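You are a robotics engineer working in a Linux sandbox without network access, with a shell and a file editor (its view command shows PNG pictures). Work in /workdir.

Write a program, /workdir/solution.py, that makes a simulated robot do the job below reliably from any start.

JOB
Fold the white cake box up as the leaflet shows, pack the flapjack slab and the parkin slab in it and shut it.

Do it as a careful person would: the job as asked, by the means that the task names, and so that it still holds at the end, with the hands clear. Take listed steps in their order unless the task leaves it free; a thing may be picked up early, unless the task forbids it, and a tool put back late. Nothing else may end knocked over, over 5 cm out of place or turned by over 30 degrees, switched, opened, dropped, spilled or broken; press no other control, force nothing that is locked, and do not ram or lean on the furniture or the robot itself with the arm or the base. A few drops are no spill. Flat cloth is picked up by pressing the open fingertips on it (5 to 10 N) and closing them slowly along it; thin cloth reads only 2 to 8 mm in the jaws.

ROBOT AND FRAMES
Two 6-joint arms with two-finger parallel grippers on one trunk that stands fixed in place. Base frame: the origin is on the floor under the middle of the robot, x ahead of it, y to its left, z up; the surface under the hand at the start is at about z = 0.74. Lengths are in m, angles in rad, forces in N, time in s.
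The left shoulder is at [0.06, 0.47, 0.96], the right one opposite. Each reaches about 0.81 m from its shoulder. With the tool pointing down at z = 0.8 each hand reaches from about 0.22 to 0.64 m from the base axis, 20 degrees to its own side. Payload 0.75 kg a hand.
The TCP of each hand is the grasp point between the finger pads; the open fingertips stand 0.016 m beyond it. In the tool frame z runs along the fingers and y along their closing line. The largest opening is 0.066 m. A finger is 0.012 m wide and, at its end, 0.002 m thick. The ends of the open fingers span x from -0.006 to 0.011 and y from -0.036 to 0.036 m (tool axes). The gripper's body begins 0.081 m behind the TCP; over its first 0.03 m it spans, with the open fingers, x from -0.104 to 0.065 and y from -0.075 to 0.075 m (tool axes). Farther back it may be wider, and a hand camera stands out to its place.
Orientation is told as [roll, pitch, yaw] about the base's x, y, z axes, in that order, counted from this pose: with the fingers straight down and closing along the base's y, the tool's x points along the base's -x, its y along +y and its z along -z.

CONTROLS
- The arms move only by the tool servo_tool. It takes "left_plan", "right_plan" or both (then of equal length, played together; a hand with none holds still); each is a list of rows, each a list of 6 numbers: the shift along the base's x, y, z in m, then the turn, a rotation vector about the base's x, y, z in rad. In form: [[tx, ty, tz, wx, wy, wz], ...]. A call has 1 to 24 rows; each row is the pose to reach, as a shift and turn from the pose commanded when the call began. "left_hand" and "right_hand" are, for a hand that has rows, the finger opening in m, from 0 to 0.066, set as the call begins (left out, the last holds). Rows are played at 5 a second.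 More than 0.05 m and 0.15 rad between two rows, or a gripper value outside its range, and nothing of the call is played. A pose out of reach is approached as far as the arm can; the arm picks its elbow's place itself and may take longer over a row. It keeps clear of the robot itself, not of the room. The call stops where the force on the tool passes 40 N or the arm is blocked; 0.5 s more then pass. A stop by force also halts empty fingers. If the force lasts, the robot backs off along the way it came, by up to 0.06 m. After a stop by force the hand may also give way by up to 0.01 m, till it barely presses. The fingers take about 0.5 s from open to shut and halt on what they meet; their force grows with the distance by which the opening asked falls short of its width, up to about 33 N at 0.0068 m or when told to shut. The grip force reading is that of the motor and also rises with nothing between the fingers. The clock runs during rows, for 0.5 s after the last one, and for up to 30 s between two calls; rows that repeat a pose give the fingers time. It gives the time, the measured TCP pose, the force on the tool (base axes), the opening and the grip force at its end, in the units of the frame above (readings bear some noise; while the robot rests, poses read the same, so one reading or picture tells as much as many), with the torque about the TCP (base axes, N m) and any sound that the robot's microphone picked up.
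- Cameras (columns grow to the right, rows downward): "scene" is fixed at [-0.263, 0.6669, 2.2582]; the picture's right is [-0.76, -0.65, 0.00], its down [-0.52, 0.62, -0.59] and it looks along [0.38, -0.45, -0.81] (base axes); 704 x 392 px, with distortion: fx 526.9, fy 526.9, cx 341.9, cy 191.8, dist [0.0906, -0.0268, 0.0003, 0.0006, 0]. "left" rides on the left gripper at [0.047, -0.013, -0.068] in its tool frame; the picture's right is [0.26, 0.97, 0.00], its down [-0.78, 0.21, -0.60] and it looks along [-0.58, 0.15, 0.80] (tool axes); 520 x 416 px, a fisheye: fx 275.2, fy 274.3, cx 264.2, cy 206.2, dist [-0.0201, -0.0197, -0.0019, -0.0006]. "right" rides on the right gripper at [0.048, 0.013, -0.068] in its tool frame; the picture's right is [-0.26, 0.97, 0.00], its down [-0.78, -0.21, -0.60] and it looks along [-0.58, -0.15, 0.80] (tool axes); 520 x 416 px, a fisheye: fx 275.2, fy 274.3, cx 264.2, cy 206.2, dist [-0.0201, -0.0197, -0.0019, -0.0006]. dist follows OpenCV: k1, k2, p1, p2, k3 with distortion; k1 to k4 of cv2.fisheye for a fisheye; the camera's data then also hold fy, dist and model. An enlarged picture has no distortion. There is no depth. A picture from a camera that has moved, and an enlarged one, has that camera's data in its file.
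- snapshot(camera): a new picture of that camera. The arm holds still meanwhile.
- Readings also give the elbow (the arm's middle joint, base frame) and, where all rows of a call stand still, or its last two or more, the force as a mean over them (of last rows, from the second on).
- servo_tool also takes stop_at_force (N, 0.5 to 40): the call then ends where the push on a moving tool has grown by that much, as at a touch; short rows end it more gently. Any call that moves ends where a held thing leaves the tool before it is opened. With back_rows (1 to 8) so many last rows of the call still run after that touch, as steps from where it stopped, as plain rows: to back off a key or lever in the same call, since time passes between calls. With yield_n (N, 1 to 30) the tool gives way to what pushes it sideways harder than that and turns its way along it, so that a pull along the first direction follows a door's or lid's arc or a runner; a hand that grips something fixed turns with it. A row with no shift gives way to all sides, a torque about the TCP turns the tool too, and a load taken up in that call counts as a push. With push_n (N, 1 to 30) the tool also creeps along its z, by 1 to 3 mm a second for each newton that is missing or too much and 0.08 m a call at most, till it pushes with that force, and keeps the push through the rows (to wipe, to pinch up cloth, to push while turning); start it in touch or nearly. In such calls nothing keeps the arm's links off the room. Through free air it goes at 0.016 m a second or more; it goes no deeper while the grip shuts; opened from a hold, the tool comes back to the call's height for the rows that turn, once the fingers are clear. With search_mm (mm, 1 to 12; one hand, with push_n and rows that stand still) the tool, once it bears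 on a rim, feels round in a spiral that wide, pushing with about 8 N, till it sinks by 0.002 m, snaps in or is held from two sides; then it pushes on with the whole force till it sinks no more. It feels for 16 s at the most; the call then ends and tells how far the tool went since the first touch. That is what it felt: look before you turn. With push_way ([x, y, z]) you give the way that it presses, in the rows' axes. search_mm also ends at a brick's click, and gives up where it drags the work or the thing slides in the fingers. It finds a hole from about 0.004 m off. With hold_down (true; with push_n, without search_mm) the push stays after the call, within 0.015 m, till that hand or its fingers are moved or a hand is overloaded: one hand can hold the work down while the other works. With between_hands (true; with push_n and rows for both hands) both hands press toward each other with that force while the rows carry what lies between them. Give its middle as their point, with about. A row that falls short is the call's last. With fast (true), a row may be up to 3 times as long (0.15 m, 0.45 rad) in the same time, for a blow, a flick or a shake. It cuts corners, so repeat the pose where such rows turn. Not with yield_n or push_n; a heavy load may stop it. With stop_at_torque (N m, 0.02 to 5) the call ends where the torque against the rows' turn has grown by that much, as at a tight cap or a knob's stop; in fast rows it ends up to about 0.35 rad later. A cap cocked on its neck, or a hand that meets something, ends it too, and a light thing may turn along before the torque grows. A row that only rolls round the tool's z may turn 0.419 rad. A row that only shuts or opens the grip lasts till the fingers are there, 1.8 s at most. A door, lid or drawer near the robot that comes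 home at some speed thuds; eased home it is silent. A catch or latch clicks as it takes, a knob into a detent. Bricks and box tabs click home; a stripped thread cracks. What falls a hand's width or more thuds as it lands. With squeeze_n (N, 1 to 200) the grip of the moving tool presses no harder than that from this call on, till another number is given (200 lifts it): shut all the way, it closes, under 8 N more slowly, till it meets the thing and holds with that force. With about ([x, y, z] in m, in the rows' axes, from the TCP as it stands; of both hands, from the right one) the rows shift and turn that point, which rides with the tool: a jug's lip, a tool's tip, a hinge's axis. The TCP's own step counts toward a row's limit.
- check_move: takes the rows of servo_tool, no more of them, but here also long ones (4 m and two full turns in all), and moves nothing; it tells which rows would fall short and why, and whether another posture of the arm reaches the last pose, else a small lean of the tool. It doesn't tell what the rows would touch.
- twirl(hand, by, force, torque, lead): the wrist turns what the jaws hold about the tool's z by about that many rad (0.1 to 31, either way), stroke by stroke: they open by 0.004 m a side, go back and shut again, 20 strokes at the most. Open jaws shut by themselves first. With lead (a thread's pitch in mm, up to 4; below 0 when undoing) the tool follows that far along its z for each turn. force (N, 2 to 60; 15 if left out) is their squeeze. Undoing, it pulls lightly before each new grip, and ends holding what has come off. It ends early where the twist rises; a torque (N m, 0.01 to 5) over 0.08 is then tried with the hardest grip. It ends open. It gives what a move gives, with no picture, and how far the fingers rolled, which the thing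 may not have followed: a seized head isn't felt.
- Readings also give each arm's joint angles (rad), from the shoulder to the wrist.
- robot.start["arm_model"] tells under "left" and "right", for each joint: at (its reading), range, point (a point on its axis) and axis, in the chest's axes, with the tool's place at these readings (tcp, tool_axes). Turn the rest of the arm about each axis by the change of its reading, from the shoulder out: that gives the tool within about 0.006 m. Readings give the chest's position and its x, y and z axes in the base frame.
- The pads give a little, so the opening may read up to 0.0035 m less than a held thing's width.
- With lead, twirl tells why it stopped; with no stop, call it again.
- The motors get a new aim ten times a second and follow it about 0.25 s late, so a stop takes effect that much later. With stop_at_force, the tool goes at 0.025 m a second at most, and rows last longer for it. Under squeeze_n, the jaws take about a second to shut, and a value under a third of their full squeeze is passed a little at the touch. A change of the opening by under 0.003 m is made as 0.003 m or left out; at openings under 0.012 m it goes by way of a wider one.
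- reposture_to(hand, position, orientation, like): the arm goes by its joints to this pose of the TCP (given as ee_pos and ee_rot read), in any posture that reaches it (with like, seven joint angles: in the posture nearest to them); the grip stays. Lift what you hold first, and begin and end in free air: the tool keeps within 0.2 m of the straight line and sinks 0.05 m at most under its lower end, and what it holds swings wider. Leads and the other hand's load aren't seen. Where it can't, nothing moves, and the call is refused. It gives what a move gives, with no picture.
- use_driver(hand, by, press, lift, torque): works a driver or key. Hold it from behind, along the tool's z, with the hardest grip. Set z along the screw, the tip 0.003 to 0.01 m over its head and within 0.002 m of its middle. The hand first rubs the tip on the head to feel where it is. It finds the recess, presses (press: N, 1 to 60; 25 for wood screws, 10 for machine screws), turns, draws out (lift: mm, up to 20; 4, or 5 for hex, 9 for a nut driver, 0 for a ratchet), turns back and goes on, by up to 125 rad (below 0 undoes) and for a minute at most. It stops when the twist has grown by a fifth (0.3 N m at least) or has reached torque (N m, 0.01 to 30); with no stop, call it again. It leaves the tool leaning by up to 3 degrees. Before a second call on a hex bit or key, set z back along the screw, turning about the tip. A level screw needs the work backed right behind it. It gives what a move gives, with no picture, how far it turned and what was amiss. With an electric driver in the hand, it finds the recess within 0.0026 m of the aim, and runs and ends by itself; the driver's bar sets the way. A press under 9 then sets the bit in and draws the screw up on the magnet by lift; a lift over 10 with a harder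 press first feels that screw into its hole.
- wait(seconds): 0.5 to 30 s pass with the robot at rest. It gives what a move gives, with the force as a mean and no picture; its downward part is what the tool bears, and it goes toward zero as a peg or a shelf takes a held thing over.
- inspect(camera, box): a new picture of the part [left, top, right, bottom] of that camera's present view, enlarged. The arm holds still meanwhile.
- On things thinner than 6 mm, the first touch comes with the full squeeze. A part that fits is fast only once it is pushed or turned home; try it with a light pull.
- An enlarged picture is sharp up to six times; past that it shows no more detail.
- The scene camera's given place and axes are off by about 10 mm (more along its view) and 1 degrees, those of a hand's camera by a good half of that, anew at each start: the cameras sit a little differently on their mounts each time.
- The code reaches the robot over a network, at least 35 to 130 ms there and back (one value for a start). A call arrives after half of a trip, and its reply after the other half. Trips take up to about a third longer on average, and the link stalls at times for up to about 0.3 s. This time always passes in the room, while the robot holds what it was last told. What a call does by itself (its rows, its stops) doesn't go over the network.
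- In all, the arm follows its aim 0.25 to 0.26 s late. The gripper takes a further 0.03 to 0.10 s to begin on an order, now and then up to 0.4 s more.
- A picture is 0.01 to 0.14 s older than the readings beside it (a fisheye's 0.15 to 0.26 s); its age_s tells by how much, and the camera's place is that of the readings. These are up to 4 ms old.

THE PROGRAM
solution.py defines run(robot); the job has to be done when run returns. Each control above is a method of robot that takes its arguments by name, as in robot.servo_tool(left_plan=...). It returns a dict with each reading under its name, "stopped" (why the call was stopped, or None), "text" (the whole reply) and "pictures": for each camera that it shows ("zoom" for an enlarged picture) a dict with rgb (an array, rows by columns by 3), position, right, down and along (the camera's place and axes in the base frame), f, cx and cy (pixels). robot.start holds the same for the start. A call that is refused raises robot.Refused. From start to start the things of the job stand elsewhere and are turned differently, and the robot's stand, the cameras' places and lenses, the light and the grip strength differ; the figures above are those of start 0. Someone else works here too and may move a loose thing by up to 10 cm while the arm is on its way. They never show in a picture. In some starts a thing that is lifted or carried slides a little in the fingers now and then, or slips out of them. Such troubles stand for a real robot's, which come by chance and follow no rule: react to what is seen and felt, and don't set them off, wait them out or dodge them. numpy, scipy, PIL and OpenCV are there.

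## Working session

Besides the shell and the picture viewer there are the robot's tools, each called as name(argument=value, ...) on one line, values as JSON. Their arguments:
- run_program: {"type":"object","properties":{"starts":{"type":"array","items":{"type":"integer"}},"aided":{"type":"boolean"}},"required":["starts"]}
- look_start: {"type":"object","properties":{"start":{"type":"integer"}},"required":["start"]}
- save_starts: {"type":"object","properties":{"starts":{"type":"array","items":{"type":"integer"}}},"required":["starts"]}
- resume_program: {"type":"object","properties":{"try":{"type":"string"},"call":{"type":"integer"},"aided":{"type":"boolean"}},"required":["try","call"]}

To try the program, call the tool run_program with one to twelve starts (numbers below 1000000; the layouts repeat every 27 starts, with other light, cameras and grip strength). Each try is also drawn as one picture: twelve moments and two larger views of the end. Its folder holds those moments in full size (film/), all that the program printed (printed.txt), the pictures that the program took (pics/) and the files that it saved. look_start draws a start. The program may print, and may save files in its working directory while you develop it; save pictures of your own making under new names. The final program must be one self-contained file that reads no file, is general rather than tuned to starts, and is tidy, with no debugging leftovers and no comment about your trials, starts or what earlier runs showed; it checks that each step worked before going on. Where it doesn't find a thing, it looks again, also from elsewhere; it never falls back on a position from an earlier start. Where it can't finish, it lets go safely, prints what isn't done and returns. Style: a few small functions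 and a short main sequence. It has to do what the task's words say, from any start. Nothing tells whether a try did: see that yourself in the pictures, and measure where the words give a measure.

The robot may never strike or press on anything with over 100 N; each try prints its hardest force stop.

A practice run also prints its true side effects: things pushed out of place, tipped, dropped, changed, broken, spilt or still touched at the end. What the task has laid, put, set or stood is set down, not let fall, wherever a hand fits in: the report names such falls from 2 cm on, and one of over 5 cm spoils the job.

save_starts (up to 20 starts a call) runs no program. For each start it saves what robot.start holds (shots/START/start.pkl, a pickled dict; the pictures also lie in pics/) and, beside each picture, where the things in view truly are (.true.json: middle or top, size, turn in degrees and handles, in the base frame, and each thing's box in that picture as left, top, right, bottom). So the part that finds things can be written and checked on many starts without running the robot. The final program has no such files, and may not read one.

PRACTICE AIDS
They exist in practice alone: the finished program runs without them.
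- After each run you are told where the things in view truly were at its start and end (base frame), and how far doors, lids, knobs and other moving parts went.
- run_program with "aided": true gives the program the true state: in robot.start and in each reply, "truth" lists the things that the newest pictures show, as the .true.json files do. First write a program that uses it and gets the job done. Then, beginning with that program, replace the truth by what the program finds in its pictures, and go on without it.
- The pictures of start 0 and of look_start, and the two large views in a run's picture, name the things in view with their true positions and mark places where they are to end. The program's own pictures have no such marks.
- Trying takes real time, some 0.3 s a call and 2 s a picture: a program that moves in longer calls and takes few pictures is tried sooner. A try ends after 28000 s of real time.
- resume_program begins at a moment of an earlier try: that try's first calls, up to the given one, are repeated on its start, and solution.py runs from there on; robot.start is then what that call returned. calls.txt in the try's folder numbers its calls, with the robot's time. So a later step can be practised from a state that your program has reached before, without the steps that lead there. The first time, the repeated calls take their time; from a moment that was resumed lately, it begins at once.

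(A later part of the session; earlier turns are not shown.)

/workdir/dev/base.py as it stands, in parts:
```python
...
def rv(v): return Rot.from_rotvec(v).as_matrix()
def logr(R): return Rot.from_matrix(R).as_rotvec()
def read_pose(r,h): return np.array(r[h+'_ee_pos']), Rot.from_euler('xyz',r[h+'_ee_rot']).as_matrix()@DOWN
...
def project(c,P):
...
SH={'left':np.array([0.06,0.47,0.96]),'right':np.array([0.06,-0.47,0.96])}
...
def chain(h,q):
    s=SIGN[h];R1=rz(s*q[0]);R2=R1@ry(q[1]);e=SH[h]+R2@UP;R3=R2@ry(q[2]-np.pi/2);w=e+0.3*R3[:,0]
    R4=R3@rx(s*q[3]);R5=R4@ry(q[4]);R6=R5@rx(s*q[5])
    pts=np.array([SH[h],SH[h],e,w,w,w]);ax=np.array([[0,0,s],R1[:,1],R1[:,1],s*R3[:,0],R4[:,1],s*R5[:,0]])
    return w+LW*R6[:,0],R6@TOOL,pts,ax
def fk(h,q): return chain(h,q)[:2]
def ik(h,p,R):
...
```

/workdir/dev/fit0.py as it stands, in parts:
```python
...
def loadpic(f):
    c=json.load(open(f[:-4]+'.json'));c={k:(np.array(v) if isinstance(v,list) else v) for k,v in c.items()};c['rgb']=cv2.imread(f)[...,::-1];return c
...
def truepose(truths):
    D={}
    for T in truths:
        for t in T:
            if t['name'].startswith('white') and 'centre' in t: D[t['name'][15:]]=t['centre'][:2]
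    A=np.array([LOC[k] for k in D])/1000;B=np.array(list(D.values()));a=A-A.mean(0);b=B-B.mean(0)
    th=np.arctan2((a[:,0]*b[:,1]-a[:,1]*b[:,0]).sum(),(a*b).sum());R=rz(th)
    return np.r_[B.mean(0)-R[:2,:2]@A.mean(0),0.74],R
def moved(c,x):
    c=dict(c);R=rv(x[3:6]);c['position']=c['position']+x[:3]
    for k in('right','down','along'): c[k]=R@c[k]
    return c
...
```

View /tmp/005_start12.png

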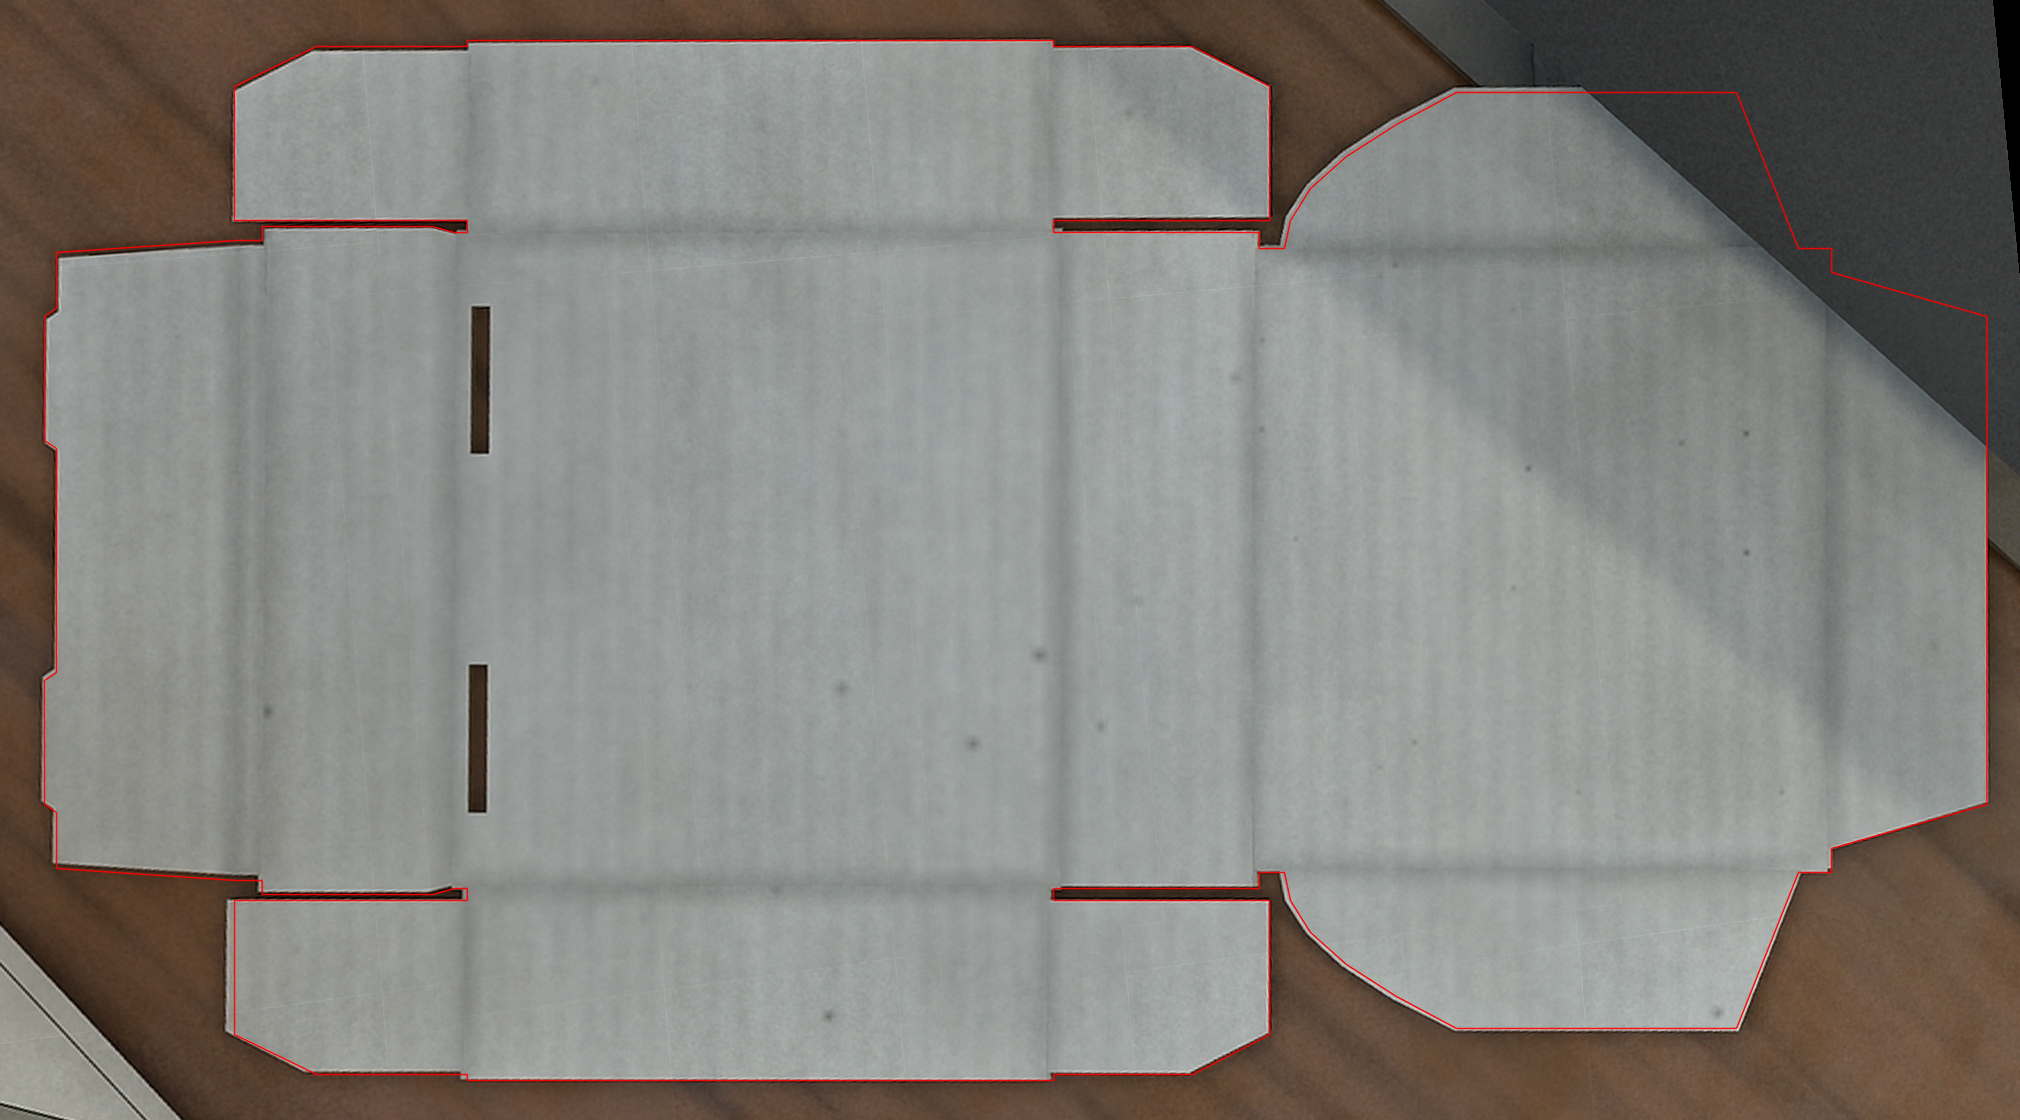

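```bash
cd /workdir/dev; cat > fit1.py <<'E'
from fit0 import *
import sys
HALF=np.array([(0,-176),(28.5,-176),(30.5,-179),(60.5,-179),(62.5,-176),(75.5,-176),(79,-131.3),(79,-124.6),(83.3,-124.6),(83.3,-82),(82,-76.5),(82,-73.3),(84.7,-73.3),(84.7,-131.7),(118,-131.7),(128,-111.5),(128,-73.3),(130,-73.3),(130,73.3),(128,73.3),(128,108),(118,127.3),(85,127.3),(85,73.3),(82,73.3),(82,124.7),(78.3,124.7),(78.3,130),(85.5,131.3),(93.5,136.5),(101.5,145.5),(109.7,158),(117.7,173.7),(117.7,244.5),(78.3,259.7),(78.3,267.8),(72,267.8),(61,306.6),(0,306.6)])/1000
O=np.r_[HALF,HALF[-2:0:-1]*[-1,1]]
def samples():
    P=[];N=[];E=[]
    for e,(a,b) in enumerate(zip(O,np.roll(O,-1,0))):
        l=np.linalg.norm(b-a);n=np.array([b[1]-a[1],a[0]-b[0]])/l
        if l<0.009 or (0.081<abs(a[0]+b[0])/2<0.086 and abs(n[0])>.9): continue
        m=max(1,int(l/0.004)-1)
        for t in (np.arange(m)+1)/(m+1): P.append(a+(b-a)*t);N.append(n);E.append(e)
    return np.array(P),np.array(N),np.array(E)
SP,SN,SE=samples();TH=0.0027
def classes(c):
    im=cv2.GaussianBlur(c['rgb'].astype(np.float32),(0,0),0.7);r=im[...,2]/(im[...,0]+1)
    return im[...,2],r,im[...,0]
def measure(cc,ch,p0,R0,rng):
    N=np.c_[SN,np.zeros(len(SN))]@R0.T;P=np.c_[SP,np.zeros(len(SP))]@R0.T+p0
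    P[:,2]+=TH*(((cc['position']-P)*N).sum(1)<0)
    u=project(cc,P);t=project(cc,P+np.cross([0,0,1],N)*1e-3)-u;n=np.c_[t[:,1],-t[:,0]];n/=np.linalg.norm(n,axis=1)[:,None];n*=np.sign(((project(cc,P+N*1e-3)-u)*n).sum(1))[:,None]
    s=np.arange(-rng-3,rng+3.1,.5);U=u[:,None]+s[None,:,None]*n[:,None]
    B,r,Rr=[map_coordinates(x,[U[...,1],U[...,0]],order=1,cval=np.nan) for x in ch]
    g=B[:,5:-7]-B[:,7:-5];ok=(r[:,:-12]>0.75)&(B[:,:-12]>80)&(r[:,12:]<0.72)&(Rr[:,12:]>50)&(B[:,12:]<0.7*B[:,:-12])
    g=np.nan_to_num(g);sc=g*ok*np.exp(-(s[6:-6]/rng)**2);k=np.clip(sc.argmax(1),1,g.shape[1]-2);i=np.arange(len(k));good=sc.max(1)>4
    d=np.clip(0.5*(g[i,k-1]-g[i,k+1])/np.minimum(g[i,k-1]-2*g[i,k]+g[i,k+1],-1e-3),-1,1)
    return P[good],(u+(s[k+6]+d*.5)[:,None]*n)[good],n[good],SE[good]
def fitcam(c,p0,R0,x=None):
    ch=classes(c);x=np.zeros(6) if x is None else x
    for rng in(45,30,20,12,6,3):
        P,U,n,E=measure(moved(c,x),ch,p0,R0,rng)
        f=lambda x:np.r_[((project(moved(c,x),P)-U)*n).sum(1),x[:3]/0.01*rng/6,x[3:]/0.06*rng/6]
        r=least_squares(f,x,loss='cauchy',f_scale=rng/5,x_scale=0.01);x=r.x
    return x,(P,U,n,E),r.fun[:-6]
if __name__=='__main__':
  out={}
  for run in sys.argv[1:]:
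    d='/workdir/runs/'+run+'/';L=pickle.load(open(d+'log.pkl','rb'))
    p0,R0=truepose([l[2].get('truth',[]) for l in L]);res=[];ims=[]
    for h in('left','right'):
        fs=[f for f in sorted(glob.glob(d+f'pics/*{h}.png')) if '000_' not in f];idx=[i for i,l in enumerate(L) if l[0]=='snapshot' and l[1]['camera']==h]
        for f,i in zip(fs,idx):
            c=loadpic(f);c.update(L[i][2]['pictures'][h]);x,obs,e=fitcam(c,p0,R0)
            rgb=c.pop('rgb');res.append(dict(h=h,c=c,x=x,obs=obs,r=L[i-1][2],e=e))
            print(h,np.round(x[:3]*1000,1),np.round(np.degrees(x[3:]),1),len(e),np.round(np.median(abs(e)),2))
            im=rgb[...,::-1].copy()
            for u in project(moved(c,x),np.c_[SP,SP[:,0]*0+TH]@R0.T+p0): cv2.circle(im,tuple(np.round(u).astype(int)),1,(0,0,255),-1)
            ims.append(im)
    pickle.dump((p0,R0,res),open(f'/workdir/dev/{run}.pkl','wb'))
    cv2.imwrite(f'/tmp/{run}.png',np.vstack([np.hstack(ims[k:k+16:4]) for k in(0,18,36)]))
E
python3 fit1.py 005_start12 005_start22 | head -54
```

```text
left [12.1  3.2  1.2] [-0.1  3.7  2.2] 193 0.17
left [13.3  1.6  1.5] [-0.6  3.9  1.9] 164 0.18
left [10.1 -1.5 -0.5] [-1.8  4.4  1.4] 151 0.12
left [ 5.9 -4.9  0.1] [-1.1  4.5  1.3] 68 0.12
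left [10.9 -0.7 -2.9] [-1.7  5.2  0.5] 137 0.22
left [11.  -0.  -2.9] [-1.7  5.   0.5] 141 0.2
left [ 6.7  1.5 -5.4] [-1.3  4.9  1.8] 124 0.12
left [11.7  1.3 -2.9] [-1.7  4.5  0.7] 141 0.17
left [ 9.5 13.4  1.2] [-0.6  3.7  1.1] 108 0.1
left [10.9 12.9 -0.5] [0.5 3.9 1.7] 89 0.08
left [15.   4.4  1.7] [1.2 3.3 3.3] 158 0.16
left [17.4  6.9  1.7] [0.8 3.3 4.3] 124 0.24
left [19.2 16.6 -3.6] [-0.3  3.4  2.3] 107 0.35
left [13.5  8.4 -0.2] [0.  3.5 3.1] 102 0.07
left [16.1 11.7 -3.7] [0.9 3.4 3.8] 118 0.14
left [16.   9.2 -1.5] [0.7 3.1 3.9] 177 0.21
left [16.2 10.1 -0.1] [1.1 2.2 4.6] 173 0.19
left [ 3.7 14.2 -0.1] [0.6 3.9 1.7] 81 0.09
left [ 2.7 13.4 -2.1] [1.  4.2 1.9] 95 0.07
left [ 5.   4.6 -3.9] [-1.6  4.4  1.6] 122 0.13
left [13.1  4.6  0.1] [-0.7  3.7  2.3] 200 0.25
left [ 8.2 -0.  -0.5] [-1.   3.9  2.6] 164 0.14
left [ 5.5  6.4 -9.5] [-0.5  5.3  2.6] 142 0.12
left [-2.9 -0.7 -3.2] [0.6 4.5 1.3] 117 0.15
left [  3.5  10.1 -10.6] [0.5 4.3 3. ] 76 0.09
left [ 6.   4.8 -7.7] [-0.2  4.2  3.2] 164 0.25
right [-11.2  -0.8  -2.6] [-0.9  0.   1.1] 181 0.24
right [-10.3  -0.6  -2.9] [-0.5 -0.   1. ] 121 0.12
right [-4.  -4.5 -3.9] [-0.5 -0.2  1.1] 90 0.06
right [-2.7 -9.1 -0.6] [ 0.1 -0.3  1.2] 182 0.13
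right [-4.2 -9.8 -3.2] [ 0.3 -0.3  1.7] 144 0.18
right [  3.8 -10.6  -0.4] [ 0.4 -0.5  1.6] 148 0.12
right [-8.3 -7.4 -5.9] [ 0.5 -0.6  1.5] 195 0.12
right [-8.2  1.2  0.2] [ 0.5 -0.1  1.3] 136 0.18
right [-10.3   0.2  -1.4] [ 0.5 -0.4  1. ] 152 0.13
right [-9.6  1.5 -0.5] [ 1.  -0.5  1.1] 152 0.2
right [-8.8  5.9  0.1] [ 0.9 -0.7  0.8] 139 0.14
right [-8.8  9.7 -1.9] [ 0.3 -1.8  1. ] 132 0.24
right [ -8.  -10.1  -2.4] [ 0.5 -0.9  0.6] 205 0.15
right [ -9.3 -11.1  -2.2] [ 0.4 -1.2  0.3] 200 0.21
right [-1.1 -9.5  0.1] [-0.3 -0.8  0.8] 162 0.24
right [ 4.3 -9.1 -1.9] [-0.6 -0.7  1.2] 170 0.27
right [ 5.3 -6.7  0. ] [-0.7 -1.1  0.9] 166 0.14
right [5.  6.3 3.9] [ 0.1 -1.9  1. ] 149 0.17
right [3.5 6.9 2.1] [ 0.7 -1.7  1.1] 176 0.29
right [5.  8.3 3.5] [-0.2 -1.8  1. ] 170 0.15
right [ 3.5 -2.3 -4.7] [-1.7 -1.2  0.9] 158 0.19
right [ 3.6 -7.5 -3.7] [-1.1 -0.8  1.2] 138 0.18
right [10.2  3.7  4. ] [-1.9 -0.4  0.7] 167 0.21
right [9.2 6.2 6.3] [-1.5 -0.6  0.9] 98 0.13
right [-10.3   0.1  -0.5] [-0.5  0.   0.7] 153 0.17
right [3.7 5.9 3.6] [-0.8 -1.5  0.6] 148 0.08
left [ 6.8 -3.8 -7.9] [2.4 1.8 0.9] 213 0.16
left [ 3.3 -4.  -7.1] [2.9 1.8 0.5] 179 0.16
```

View /tmp/005_start12.png

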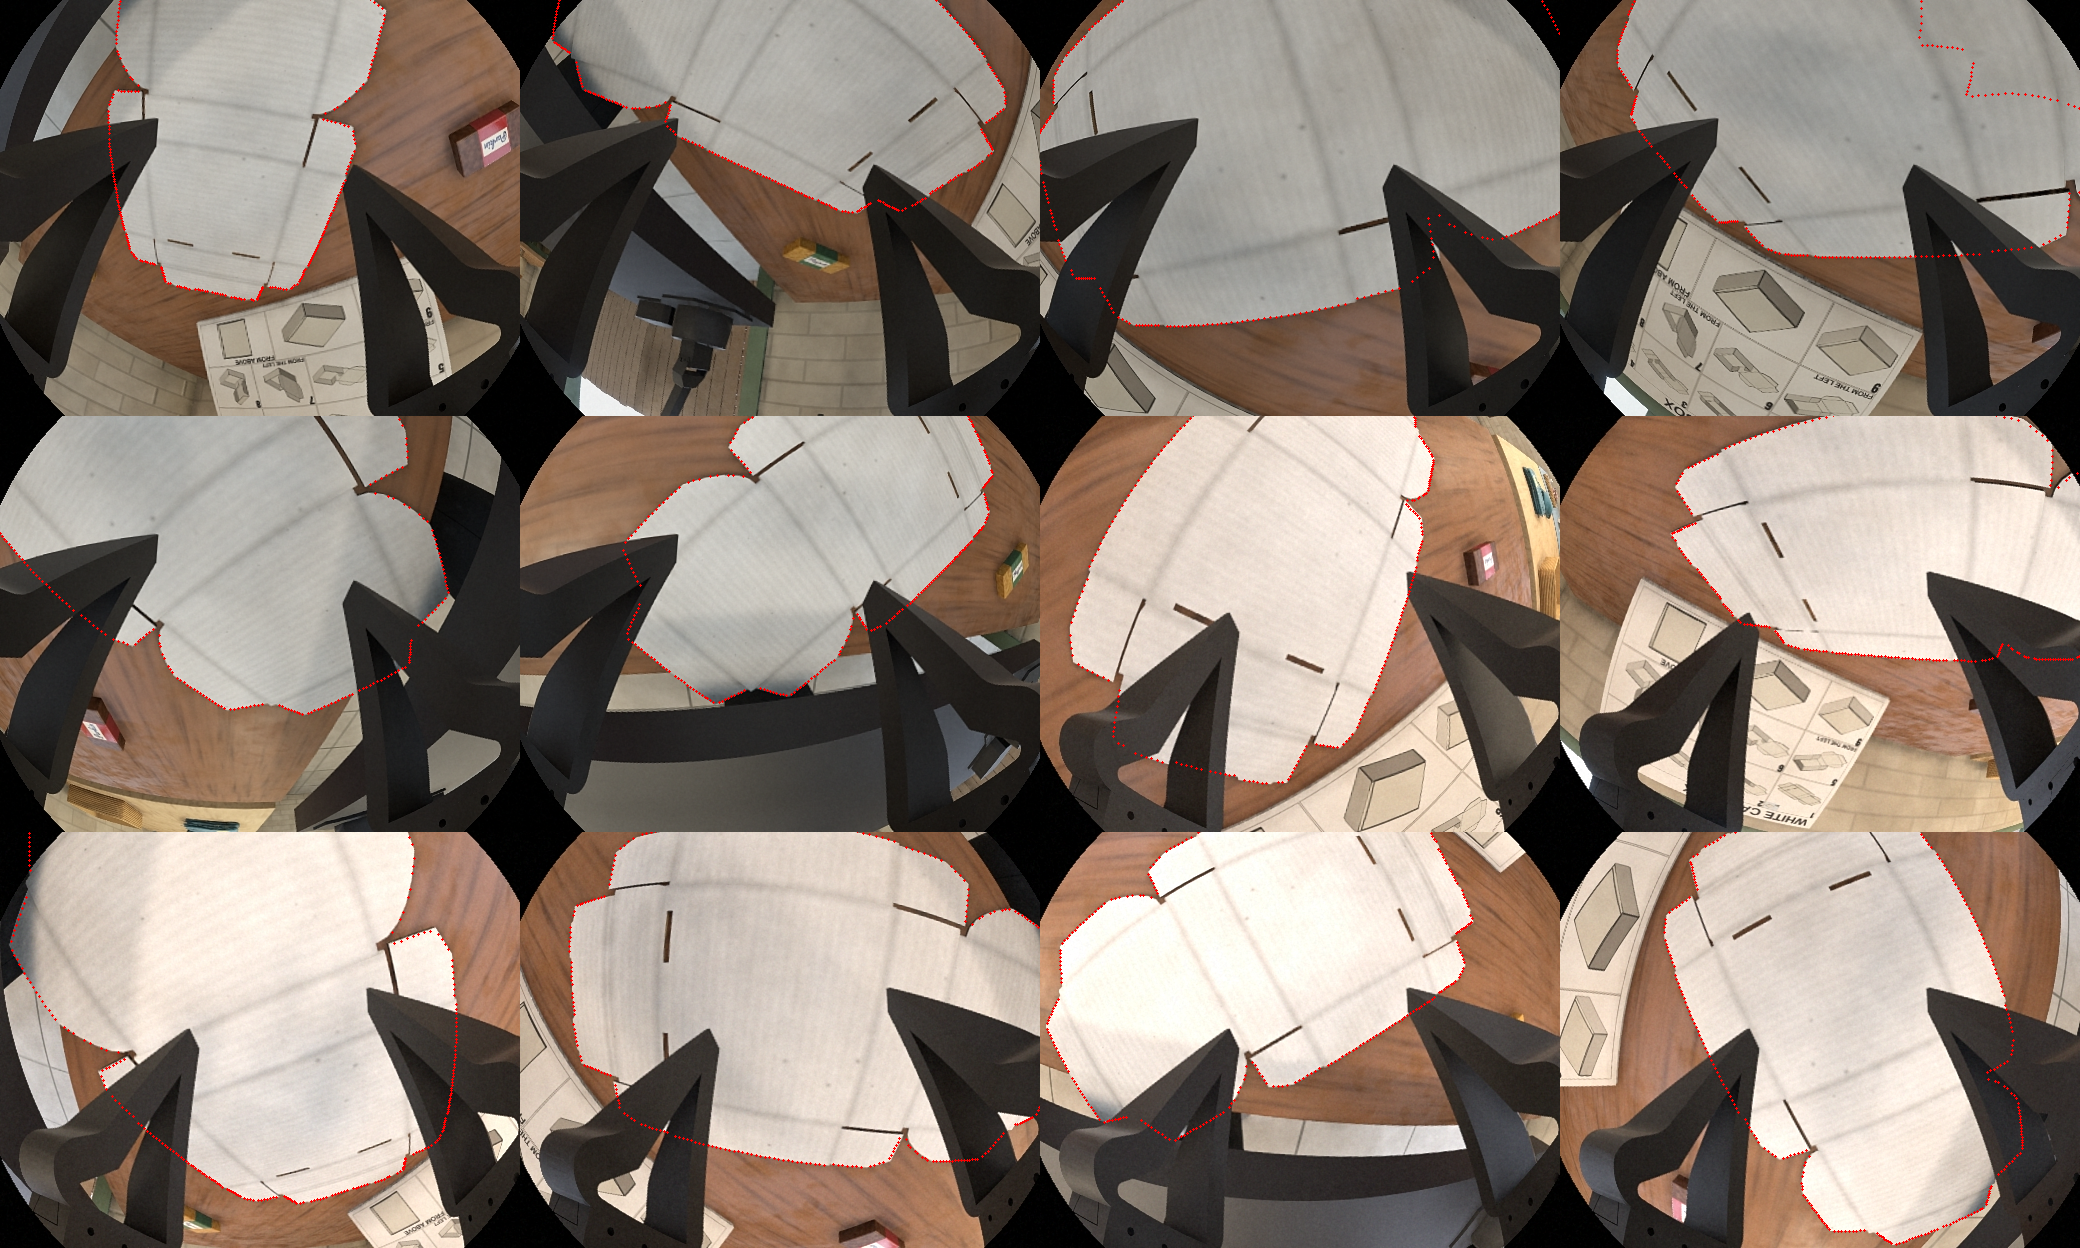

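```bash
cd /workdir/dev; cat > fit2.py <<'E'
from fit1 import *
def camT(c): return c['position'],np.array([c['right'],c['down'],c['along']]).T
MASS=[(0.79,1),(0.32,2),(0.41,3),(0.115,4),(0.6,5)]
def grav(h,q):
    p,R,pts,ax=chain(h,q);e,w=pts[2],pts[3]
    com=[SH[h]+0.7*(e-SH[h]),e+0.35*(w-e),e+0.84*(w-e),w+0.045*R[:,2],w+0.11*R[:,2]-0.025*R[:,0]]
    t=np.zeros(6)
    for (m,k),c in zip(MASS,com):
        for j in range(k+1): t[j]+=ax[j]@np.cross(c-pts[j],[0,0,-9.81*m])
    return t
if __name__=='__main__':
 for run in sys.argv[1:]:
  p0,R0,res=pickle.load(open(run+'.pkl','rb'))
  for h in('left','right'):
    D=[d for d in res if d['h']==h and np.median(abs(d['e']))<0.5]
    M=[]
    for d in D:
        p,R=read_pose(d['r'],h);cp,cR=camT(d['c']);M.append(np.r_[R.T@(cp-p),logr(R.T@cR)])
    M=np.array(M);m=M.mean(0);print(run,h,len(D),'mount',m,'sd',M.std(0))
    for d in D:
        cp,cR=camT(d['c']);R=cR@rv(m[3:]).T;p=cp-R@m[:3];d['q']=ik(h,p,R);d['t']=grav(h,d['q'])
        P,U,n,E=d['obs'];ok=abs(d['e'])<1.0;d['o']=P[ok],U[ok],n[ok]
    def cams(x,d,mode):
        dq=x[:6].copy()
        if 'g' in mode: dq+=x[12:18]*d['t']
        if 'b' in mode: dq+=x[18:24]*np.tanh(d['t']/0.05)
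        p,R=fk(h,d['q']+dq)
        if 'B' in mode: p=SH[h]+rv(x[27:30])@(p-SH[h])+x[24:27];R=rv(x[27:30])@R
        c=dict(d['c']);c['position']=p+R@(m[:3]+x[6:9]);c['right'],c['down'],c['along']=(R@rv(x[9:12])@rv(m[3:])).T
        return c
    for mode in('','g','b','gb','gB','gbB'):
        f=lambda x:np.concatenate([((project(cams(x,d,mode),d['o'][0])-d['o'][1])*d['o'][2]).sum(1) for d in D]+[x*10])
        r=least_squares(f,np.zeros(30),x_scale=0.01,loss='soft_l1',max_nfev=15);x=r.x
        ep=np.array([cams(x,d,mode)['position']-d['c']['position']-d['x'][:3] for d in D])
        print(mode.ljust(4),'rms px %.2f'%r.fun.std(),'pos sd',np.round(ep.std(0)*1000,1),'off',np.round(np.degrees(x[:6]),1),'mnt',np.round(x[6:9]*1000,1),np.round(np.degrees(x[9:12]),1),'\n      g',np.round(np.degrees(x[12:18]),2),'b',np.round(np.degrees(x[18:24]),2),np.round(x[24:27]*1000,1),np.round(np.degrees(x[27:]),1))
E
python3 fit2.py 005_start12 005_start22
```

```text
005_start12 left 26 mount [ 0.0474 -0.0124 -0.0675 -0.5436 -0.4186  1.2634] sd [0.0005 0.0005 0.0003 0.0007 0.0008 0.0006]
     rms px 0.83 pos sd [2.3 2.2 1.4] off [-1.6  0.4 -0.8  3.4  2.6 -0.1] mnt [-6.2  5.4  2.6] [-0.3 -0.5  0.1] 
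      g [0. 0. 0. 0. 0. 0.] b [0. 0. 0. 0. 0. 0.] [0. 0. 0.] [0. 0. 0.]
g    rms px 0.73 pos sd [2.2 2.2 1.4] off [-1.6  0.8 -0.9  3.4  2.6 -0.1] mnt [-5.9  5.3  0. ] [-0.3 -0.4  0.1] 
      g [ 0.   -0.   -0.07 -0.94 -0.27  2.83] b [0. 0. 0. 0. 0. 0.] [0. 0. 0.] [0. 0. 0.]
b    rms px 0.77 pos sd [2.1 2.2 1.3] off [-1.6  0.3 -0.4  3.3  2.5 -0.1] mnt [-5.9  5.5  1.5] [-0.3 -0.4  0.1] 
      g [ 0. -0. -0. -0. -0.  0.] b [-0.    0.27 -0.44 -0.15 -0.01  0.17] [0. 0. 0.] [0. 0. 0.]
gb   rms px 0.73 pos sd [2.2 2.2 1.4] off [-1.6  0.4 -0.4  3.4  2.6 -0.1] mnt [-5.8  5.3  0. ] [-0.3 -0.4  0.1] 
      g [-0.   -0.   -0.07 -0.89 -0.26 -1.01] b [ 0.    0.41 -0.43 -0.02 -0.01  0.26] [0. 0. 0.] [0. 0. 0.]
gB   rms px 0.48 pos sd [2.  2.2 1.1] off [-0.5 -0.6 -0.5  3.4  2.5  0.1] mnt [-5.8  5.3  2.9] [-0.3 -0.5 -0.2] 
      g [-0.    0.02  0.08 -0.34  0.01  0.71] b [-0.  0.  0. -0. -0.  0.] [ 8.2  2.7 -0.8] [0.2 0.5 0.5]
gbB  rms px 0.48 pos sd [2.  2.2 1.1] off [-0.5 -0.2 -0.3  3.4  2.5  0.1] mnt [-5.8  5.3  2.9] [-0.3 -0.5 -0.2] 
      g [-0.    0.02  0.07 -0.33 -0.04 -3.44] b [-0.   -0.24 -0.27 -0.    0.02  0.29] [ 8.2  2.8 -0.5] [0.1 0.5 0.5]
005_start12 right 26 mount [ 0.0476  0.0127 -0.0686 -0.4483 -0.5822  1.7585] sd [0.0003 0.0003 0.0002 0.0009 0.001  0.0007]
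     rms px 0.70 pos sd [1.6 2.4 0.9] off [ 0.5 -0.5  0.6 -1.2 -0.8  0. ] mnt [ 7.6 -4.3  2.3] [-0.3  0.8  0. ] 
      g [0. 0. 0. 0. 0. 0.] b [0. 0. 0. 0. 0. 0.] [0. 0. 0.] [0. 0. 0.]
g    rms px 0.69 pos sd [1.6 2.4 1. ] off [ 0.5 -0.8  0.9 -1.2 -0.7 -0. ] mnt [ 7.6 -4.5  3.1] [-0.3  0.7  0. ] 
      g [-0.    0.03 -0.1   0.34  0.16  0.01] b [0. 0. 0. 0. 0. 0.] [0. 0. 0.] [0. 0. 0.]
b    rms px 0.70 pos sd [1.6 2.4 0.9] off [ 0.5 -0.3  0.3 -1.2 -0.8  0. ] mnt [ 7.7 -4.4  2.7] [-0.3  0.7  0. ] 
      g [-0. -0.  0.  0. -0.  0.] b [-0.   -0.26  0.31  0.06 -0.   -0.02] [0. 0. 0.] [0. 0. 0.]
gb   rms px 0.69 pos sd [1.6 2.4 0.9] off [ 0.5 -0.4  0.4 -1.2 -0.7  0. ] mnt [ 7.6 -4.4  3. ] [-0.3  0.7  0. ] 
      g [ 0.    0.02 -0.08  0.15  0.15 -1.31] b [ 0.   -0.37  0.44  0.04 -0.    0.1 ] [0. 0. 0.] [0. 0. 0.]
gB   rms px 0.58 pos sd [1.7 2.4 1. ] off [ 0.2 -0.2  0.5 -1.2 -0.7 -0. ] mnt [ 7.5 -4.4  2.1] [-0.3  0.8 -0. ] 
      g [0.   0.02 0.03 0.82 0.27 0.16] b [ 0. -0.  0.  0. -0.  0.] [-0.1 -0.2 -2. ] [ 0.7 -0.3  0.2]
gbB  rms px 0.57 pos sd [1.7 2.4 1. ] off [ 0.2 -0.1  0.3 -1.2 -0.7 -0. ] mnt [ 7.5 -4.4  1.9] [-0.3  0.8 -0. ] 
      g [ 0.    0.02  0.05  0.56  0.26 -3.66] b [ 0.   -0.12  0.26  0.05 -0.01  0.28] [ 0.1  0.  -2.2] [ 0.6 -0.3  0.2]
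005_start22 left 26 mount [ 0.0477 -0.0128 -0.0677 -0.5437 -0.4184  1.2645] sd [0.0005 0.0006 0.0003 0.0009 0.0008 0.0007]
     rms px 2.34 pos sd [2.5 3.9 5.4] off [-0.3  0.8 -1.4 -1.6  2.9  1. ] mnt [-4.2  1.9  9.5] [-0.1  0.1 -1. ] 
      g [0. 0. 0. 0. 0. 0.] b [0. 0. 0. 0. 0. 0.] [0. 0. 0.] [0. 0. 0.]
g    rms px 1.91 pos sd [2.  4.1 5.1] off [-0.2  3.3 -3.1 -1.8  3.   1. ] mnt [-2.5  1.1  3.8] [-0.2 -0.1 -1. ] 
      g [-0.   -0.17  0.25 -1.95 -0.2  -0.14] b [0. 0. 0. 0. 0. 0.] [0. 0. 0.] [0. 0. 0.]
b    rms px 2.20 pos sd [2.5 3.9 5.4] off [-0.3  0.6 -0.8 -1.7  2.8  1. ] mnt [-4.1  1.8  7.7] [-0.1  0.1 -1. ] 
      g [-0. -0. -0. -0.  0. -0.] b [ 0.    0.55 -0.76 -0.19  0.1   0.13] [0. 0. 0.] [0. 0. 0.]
gb   rms px 1.91 pos sd [2.  4.1 5.1] off [-0.2  1.7 -1.6 -1.8  3.1  1. ] mnt [-2.4  1.1  3.5] [-0.2 -0.1 -1. ] 
      g [ 0.   -0.17  0.22 -1.92 -0.71  4.68] b [-0.    1.69 -1.55 -0.01  0.09 -0.35] [0. 0. 0.] [0. 0. 0.]
gB   rms px 1.63 pos sd [1.9 4.2 5. ] off [ 0.1  0.4 -0.2 -1.5  2.7  1.1] mnt [-2.1  0.3  8.7] [-0.3 -0.4 -1.1] 
      g [ 0.   -0.02  0.06 -0.18 -0.09 -0.01] b [-0.  0. -0. -0.  0.  0.] [ 9.7 -4.8  1.2] [ 0.2 -0.  -0.1]
gbB  rms px 1.63 pos sd [1.8 4.2 5. ] off [ 0.1  0.6 -0.3 -1.5  2.7  1.1] mnt [-2.1  0.3  8.2] [-0.3 -0.4 -1.1] 
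      g [-0.   -0.04  0.1  -0.15 -0.22 -0.68] b [ 0.    0.58 -0.3  -0.    0.02  0.03] [ 9.3 -4.1  1.7] [-0.1 -0.2 -0.1]
005_start22 right 26 mount [ 0.0476  0.0126 -0.0687 -0.4483 -0.5824  1.7593] sd [0.0003 0.0003 0.0002 0.0008 0.001  0.0006]
     rms px 0.90 pos sd [2.  2.6 1.2] off [-1.8  0.4 -0.2  3.1  1.9  0.7] mnt [ 1.4  1.8 -0.4] [-0.2  0.   0.7] 
      g [0. 0. 0. 0. 0. 0.] b [0. 0. 0. 0. 0. 0.] [0. 0. 0.] [0. 0. 0.]
g    rms px 0.83 pos sd [2.1 2.5 1.2] off [-1.8  0.7 -0.6  3.2  1.9  0.7] mnt [ 0.9  1.9 -1.6] [-0.1  0.2  0.7] 
      g [-0.   -0.02  0.08 -0.64  0.09  2.08] b [0. 0. 0. 0. 0. 0.] [0. 0. 0.] [0. 0. 0.]
b    rms px 0.83 pos sd [2.1 2.5 1.2] off [-1.8  0.2 -0.1  3.2  1.9  0.7] mnt [ 0.7  1.8 -0.3] [-0.1  0.1  0.7] 
      g [ 0. -0.  0.  0.  0. -0.] b [-0.    0.16 -0.1  -0.07  0.09  0.14] [0. 0. 0.] [0. 0. 0.]
gb   rms px 0.81 pos sd [2.1 2.5 1.2] off [-1.8  0.3 -0.3  3.2  1.9  0.7] mnt [ 0.9  2.  -1.4] [-0.1  0.2  0.7] 
      g [-0.   -0.02  0.05 -0.63 -0.25  3.14] b [-0.    0.35 -0.25  0.01  0.09 -0.09] [0. 0. 0.] [0. 0. 0.]
gB   rms px 0.63 pos sd [2.2 2.1 0.9] off [-0.5  2.  -0.2  3.5  1.7  1.1] mnt [0.5 2.5 0. ] [-0.2  0.1  1.1] 
      g [-0.   -0.03  0.11  0.66  0.15  1.07] b [ 0. -0. -0. -0. -0.  0.] [ 7.1 -4.7 -0.7] [ 1.2 -1.3 -0.5]
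gbB  rms px 0.63 pos sd [2.2 2.2 0.9] off [-0.5  1.  -0.1  3.5  1.8  1.1] mnt [ 0.5  2.5 -0.1] [-0.2  0.1  1.1] 
      g [-0.   -0.03  0.1   0.63  0.07 -1.03] b [-0.    1.02 -0.09 -0.    0.01  0.15] [ 7.  -4.6 -0.9] [ 1.2 -1.3 -0.5]
```

```bash
cd /workdir/dev; cat > fit3.py <<'E'
from fit2 import *
for run in sys.argv[1:]:
  p0,R0,res=pickle.load(open(run+'.pkl','rb'))
  for h in('left','right'):
    D=[d for d in res if d['h']==h and np.median(abs(d['e']))<0.4]
    M=[]
    for d in D:
        p,R=read_pose(d['r'],h);cp,cR=camT(d['c']);M.append(np.r_[R.T@(cp-p),logr(R.T@cR)])
    m=np.mean(M,0)
    for d in D:
        cp,cR=camT(d['c']);R=cR@rv(m[3:]).T;p=cp-R@m[:3];d['q']=ik(h,p,R);d['t']=grav(h,d['q'])
        P,U,n,E=d['obs'];ok=abs(d['e'])<1.0;d['o']=P[ok],U[ok],n[ok],E[ok]
    def cams(x,d,mode):
        dq=x[:6].copy()
        if 'g' in mode: dq+=x[12:18]*d['t']
        if 's' in mode: dq+=x[18:24]*d['q']
        if 'b' in mode: dq+=x[18:24]*np.tanh(d['t']/0.05)
        p,R=fk(h,d['q']+dq)
        if 'B' in mode: p=SH[h]+rv(x[27:30])@(p-SH[h]);R=rv(x[27:30])@R
        if 'T' in mode: p=p+x[24:27]
        c=dict(d['c']);c['position']=p+R@(m[:3]+x[6:9]);c['right'],c['down'],c['along']=(R@rv(x[9:12])@rv(m[3:])).T
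        if 'i' in mode: c['f']*=1+x[30];c['fy']*=1+x[31];c['cx']+=275*x[32];c['cy']+=275*x[33];c['dist']=np.array(c['dist'])+[x[34],0,0,0]
        return c
    for mode in('TB','Ti','TBi','TBig','TBis','TBigb'):
        g=lambda x:[((project(cams(x,d,mode),d['o'][0])-d['o'][1])*d['o'][2]).sum(1)+x[35]*10 for d in D]
        f=lambda x:np.concatenate(g(x)+[x*10])
        r=least_squares(f,np.zeros(36),x_scale=0.01,loss='cauchy',max_nfev=15);x=r.x
        ep=np.array([cams(x,d,mode)['position']-d['c']['position']-d['x'][:3] for d in D])
        print(run[-2:],h,mode.ljust(5),'med px %.2f'%np.median(abs(r.fun)),'pos sd',np.round(ep.std(0)*1000,1),'off',np.round(np.degrees(x[:6]),1),'mnt',np.round(x[6:9]*1000,1),np.round(np.degrees(x[9:12]),1),np.round(x[24:27]*1000,1),np.round(np.degrees(x[27:30]),1),np.round(x[30:],4))
        if mode[3:]: print('          g',np.round(np.degrees(x[12:18]),2),'b',np.round(np.degrees(x[18:24]),2))
    print([round(float(np.median(abs(e))),2) for e in g(x)])
E
python3 fit3.py 005_start12 005_start22
```

```text
12 left TB    med px 0.32 pos sd [2.1 2.3 1.2] off [-0.5  0.4 -0.5  3.5  2.4  0.1] mnt [-6.2  5.5  3.3] [-0.3 -0.5 -0.2] [7.7 2.8 0.6] [-0.3  0.1  0.5] [ 0.      0.      0.      0.      0.     -0.0393]
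12 left Ti    med px 0.29 pos sd [1.9 2.2 1.3] off [-0.9  0.3 -0.5  3.5  2.4  0.2] mnt [-5.4  5.4  2.1] [-0.6 -0.7 -0.3] [7.5 2.6 1. ] [0. 0. 0.] [ 0.0075  0.0071  0.0051  0.0058 -0.0018 -0.0706]
12 left TBi   med px 0.29 pos sd [1.9 2.2 1.1] off [-0.5  0.4 -0.5  3.4  2.4  0.2] mnt [-5.6  5.4  2.6] [-0.5 -0.6 -0.2] [7.9 3.4 1.1] [-0.3  0.3  0.5] [ 0.0051  0.0039  0.0037  0.0029 -0.0015 -0.0061]
12 left TBig  med px 0.26 pos sd [1.9 2.2 1.1] off [-0.5 -0.3 -0.6  3.4  2.5  0.2] mnt [-5.3  5.2  0.9] [-0.7 -0.7 -0.2] [ 7.6  2.4 -1.6] [-0.   0.3  0.5] [ 0.0086  0.0079  0.0052  0.0065 -0.002  -0.0477]
          g [ 0.    0.03  0.08 -0.33 -0.08  1.01] b [-0.  0. -0. -0. -0.  0.]
12 left TBis  med px 0.26 pos sd [1.9 2.2 1.1] off [-0.4 -0.   0.1  3.4  2.4  0.2] mnt [-5.6  5.2  0.1] [-0.7 -0.8 -0.2] [ 8.6  1.9 -2.8] [-0.3  0.2  0.4] [ 0.0083  0.0077  0.005   0.0076 -0.0015 -0.059 ]
          g [ 0.  0.  0. -0. -0.  0.] b [-0.06 -0.   -0.16  0.12  0.02  0.03]
12 left TBigb med px 0.26 pos sd [1.9 2.2 1.1] off [-0.5 -0.2 -0.3  3.4  2.5  0.2] mnt [-5.3  5.2  1.1] [-0.7 -0.7 -0.2] [ 7.8  2.7 -1.3] [-0.   0.4  0.5] [ 0.0076  0.0071  0.0055  0.0065 -0.0018 -0.022 ]
          g [-0.    0.03  0.06 -0.31 -0.08 -0.07] b [-0.   -0.18 -0.26 -0.01  0.01  0.08]
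[0.25, 0.27, 0.2, 0.18, 0.28, 0.23, 0.26, 0.19, 0.31, 0.23, 0.27, 0.33, 0.33, 0.33, 0.67, 0.22, 0.31, 0.21, 0.22, 0.17, 0.27, 0.25, 0.41, 0.27, 0.36, 0.21]
12 right TB    med px 0.35 pos sd [1.8 2.5 1. ] off [ 0.2 -0.3  0.4 -1.3 -0.6 -0.1] mnt [ 7.2 -4.4  1. ] [-0.3  0.9 -0. ] [-0.6 -0.8 -3.1] [0.3 0.  0.2] [ 0.     0.     0.     0.     0.    -0.033]
12 right Ti    med px 0.31 pos sd [1.8 2.5 0.9] off [ 0.4 -0.5  0.4 -1.2 -0.6 -0. ] mnt [ 7.7 -4.4  0.1] [-0.3  0.6 -0. ] [-0.9  0.2 -2.3] [0. 0. 0.] [ 0.0056  0.0048  0.0004  0.004  -0.001  -0.0452]
12 right TBi   med px 0.29 pos sd [1.9 2.6 1. ] off [ 0.2 -0.   0.3 -1.3 -0.6 -0.1] mnt [ 7.9 -4.1 -1.1] [-0.3  0.7 -0.1] [-0.4 -0.7 -2.6] [ 0.4 -0.   0.2] [ 0.0074  0.0066  0.0013  0.0041 -0.0009 -0.0513]
12 right TBig  med px 0.29 pos sd [1.8 2.5 1.1] off [ 0.2  1.1 -0.1 -1.2 -0.8 -0.1] mnt [ 7.8 -4.2  1. ] [-0.3  0.4 -0. ] [-0.1 -0.6  1.4] [ 1.  -0.5  0.2] [ 0.0085  0.0088  0.0007  0.008  -0.0006 -0.0718]
          g [-0.   -0.02  0.14  1.24  0.51  0.48] b [ 0.  0.  0.  0. -0. -0.]
12 right TBis  med px 0.28 pos sd [1.9 2.4 1. ] off [ 0.5  0.4  0.8 -1.2 -0.6 -0.1] mnt [ 8.3 -4.2 -3. ] [-0.3  0.6 -0. ] [-0.4 -0.1 -3.3] [ 0.4 -0.   0.5] [ 0.0091  0.0097  0.0007  0.0047 -0.001  -0.098 ]
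          g [ 0.  0. -0.  0. -0. -0.] b [-0.57 -0.43 -0.38 -0.07 -0.1   0.01]
12 right TBigb med px 0.28 pos sd [1.8 2.5 1.1] off [ 0.2  0.5 -0.  -1.2 -0.8 -0. ] mnt [ 7.7 -4.2  0.9] [-0.3  0.4 -0. ] [-0.  -0.5  1.3] [ 1.  -0.5  0.2] [ 0.0078  0.0081  0.0006  0.0086 -0.0003 -0.0694]
          g [-0.   -0.02  0.15  1.02  0.45 -1.76] b [ 0.    0.52 -0.04  0.05  0.    0.17]
[0.29, 0.34, 0.2, 0.19, 0.41, 0.29, 0.2, 0.38, 0.27, 0.27, 0.4, 0.34, 0.27, 0.25, 0.29, 0.29, 0.16, 0.38, 0.5, 0.23, 0.52, 0.28, 0.32, 0.44, 0.29, 0.24]
22 left TB    med px 0.28 pos sd [2.  4.2 5. ] off [ 0.1 -0.1  0.2 -1.5  2.6  1.1] mnt [-2.4  0.3  9.7] [-0.3 -0.4 -1.1] [10.4 -5.4  1.4] [ 0.3  0.1 -0.1] [ 0.      0.      0.      0.      0.     -0.0298]
22 left Ti    med px 0.25 pos sd [1.8 4.2 5. ] off [ 0.3  0.3  0.1 -1.5  2.6  1.2] mnt [-1.9  0.2  7.8] [-0.4 -0.5 -1.2] [10.7 -4.7  1.4] [-0.  0.  0.] [ 0.0066  0.0063  0.0017  0.0053 -0.0011 -0.0368]
22 left TBi   med px 0.27 pos sd [1.8 4.2 5. ] off [ 0.1  0.1  0.1 -1.5  2.6  1.2] mnt [-1.9  0.3  8.3] [-0.4 -0.5 -1.2] [10.6 -5.   1.4] [ 0.2  0.  -0.1] [ 0.0057  0.0055  0.0016  0.0048 -0.0006 -0.0407]
22 left TBig  med px 0.26 pos sd [1.7 4.2 5. ] off [ 0.1  1.6 -0.7 -1.5  2.6  1.2] mnt [-1.9  0.3  7.5] [-0.4 -0.5 -1.2] [ 9.8 -4.   2.2] [-0.3 -0.4 -0.1] [ 0.0057  0.0054  0.0014  0.0047 -0.0001 -0.0563]
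          g [-0.   -0.06  0.15  0.11 -0.09 -0.4 ] b [-0.  0. -0.  0. -0.  0.]
22 left TBis  med px 0.25 pos sd [1.8 4.2 5. ] off [ 0.2  1.1  0.  -1.5  2.6  1.2] mnt [-1.9  0.3  6.9] [-0.5 -0.5 -1.2] [ 9.9 -4.3  1.3] [-0.2 -0.3 -0.2] [ 0.0062  0.006   0.0022  0.0049 -0.0001 -0.0681]
          g [ 0. -0. -0. -0.  0. -0.] b [-0.2  -0.31 -0.14 -0.08  0.01  0.01]
22 left TBigb med px 0.26 pos sd [1.7 4.2 5. ] off [ 0.2  0.8 -0.4 -1.5  2.6  1.2] mnt [-1.9  0.3  7.5] [-0.4 -0.5 -1.2] [ 9.8 -3.9  2.2] [-0.3 -0.4 -0.2] [ 0.0059  0.0057  0.0015  0.0045 -0.0002 -0.0569]
          g [ 0.   -0.06  0.15  0.15 -0.13 -2.62] b [-0.    0.79 -0.37 -0.01  0.01  0.15]
[0.28, 0.21, 0.24, 0.22, 0.26, 0.2, 0.25, 0.14, 0.67, 0.2, 0.27, 0.25, 0.22, 0.4, 0.29, 0.17, 0.25, 0.23, 0.48, 0.28, 0.28, 0.32, 0.31, 0.3, 0.54, 0.19]
22 right TB    med px 0.34 pos sd [2.2 2.2 0.9] off [-0.5  0.8  0.3  3.5  1.8  1. ] mnt [ 0.5  2.3 -0.5] [-0.2  0.2  1. ] [ 6.8 -3.1 -2.5] [ 0.6 -0.9 -0.5] [-0.      0.      0.      0.      0.     -0.0391]
22 right Ti    med px 0.36 pos sd [1.9 2.3 1.1] off [-1.2  0.1  0.4  3.4  1.8  0.9] mnt [ 1.7  2.6 -0.9] [-0.1 -0.1  0.9] [ 7.5 -1.1  0.2] [ 0. -0. -0.] [ 0.0072  0.0072  0.0003  0.003  -0.0014 -0.1018]
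22 right TBi   med px 0.30 pos sd [2.  2.2 0.9] off [-0.5  1.2  0.3  3.5  1.8  1.1] mnt [ 1.6  2.8 -2.5] [-0.  -0.1  1.1] [ 7.6 -3.4 -2.6] [ 0.8 -0.9 -0.5] [ 0.0098  0.0094 -0.0018  0.0054 -0.0018 -0.0834]
22 right TBig  med px 0.28 pos sd [2.2 2.1 1. ] off [-0.4  2.8 -0.6  3.5  1.6  1.1] mnt [ 1.1  3.  -1.7] [-0.1 -0.2  1.1] [ 8.5 -4.7  0.2] [ 1.6 -1.4 -0.4] [ 0.0097  0.0091  0.0004  0.0081  0.0002 -0.1124]
          g [ 0.   -0.06  0.24  0.86  0.19  0.88] b [ 0.  0.  0. -0. -0. -0.]
22 right TBis  med px 0.29 pos sd [2.1 2.  0.9] off [-0.3  1.1  0.9  3.5  1.9  1. ] mnt [ 1.2  2.6 -3.5] [-0.1 -0.1  1. ] [ 7.5 -3.5 -4.1] [ 0.7 -0.8 -0.3] [ 0.0064  0.0058 -0.0006  0.0059  0.0003 -0.0551]
          g [ 0.  0. -0. -0.  0. -0.] b [-0.43 -0.38 -0.37 -0.1  -0.13 -0.01]
22 right TBigb med px 0.28 pos sd [2.2 2.1 1. ] off [-0.4  1.4 -0.3  3.5  1.6  1.1] mnt [ 1.1  3.  -1.7] [-0.1 -0.2  1.1] [ 8.5 -4.7  0.1] [ 1.6 -1.4 -0.4] [ 0.0096  0.009   0.0004  0.008   0.0002 -0.1126]
          g [-0.   -0.06  0.23  0.86  0.16 -0.25] b [-0.    1.4  -0.31 -0.01  0.    0.08]
[0.22, 0.18, 0.21, 0.33, 0.18, 0.26, 0.25, 0.35, 0.21, 0.22, 0.3, 0.43, 0.51, 0.36, 0.22, 0.17, 0.24, 0.38, 0.45, 0.19, 0.79, 0.22, 0.64, 0.34, 0.29]
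```

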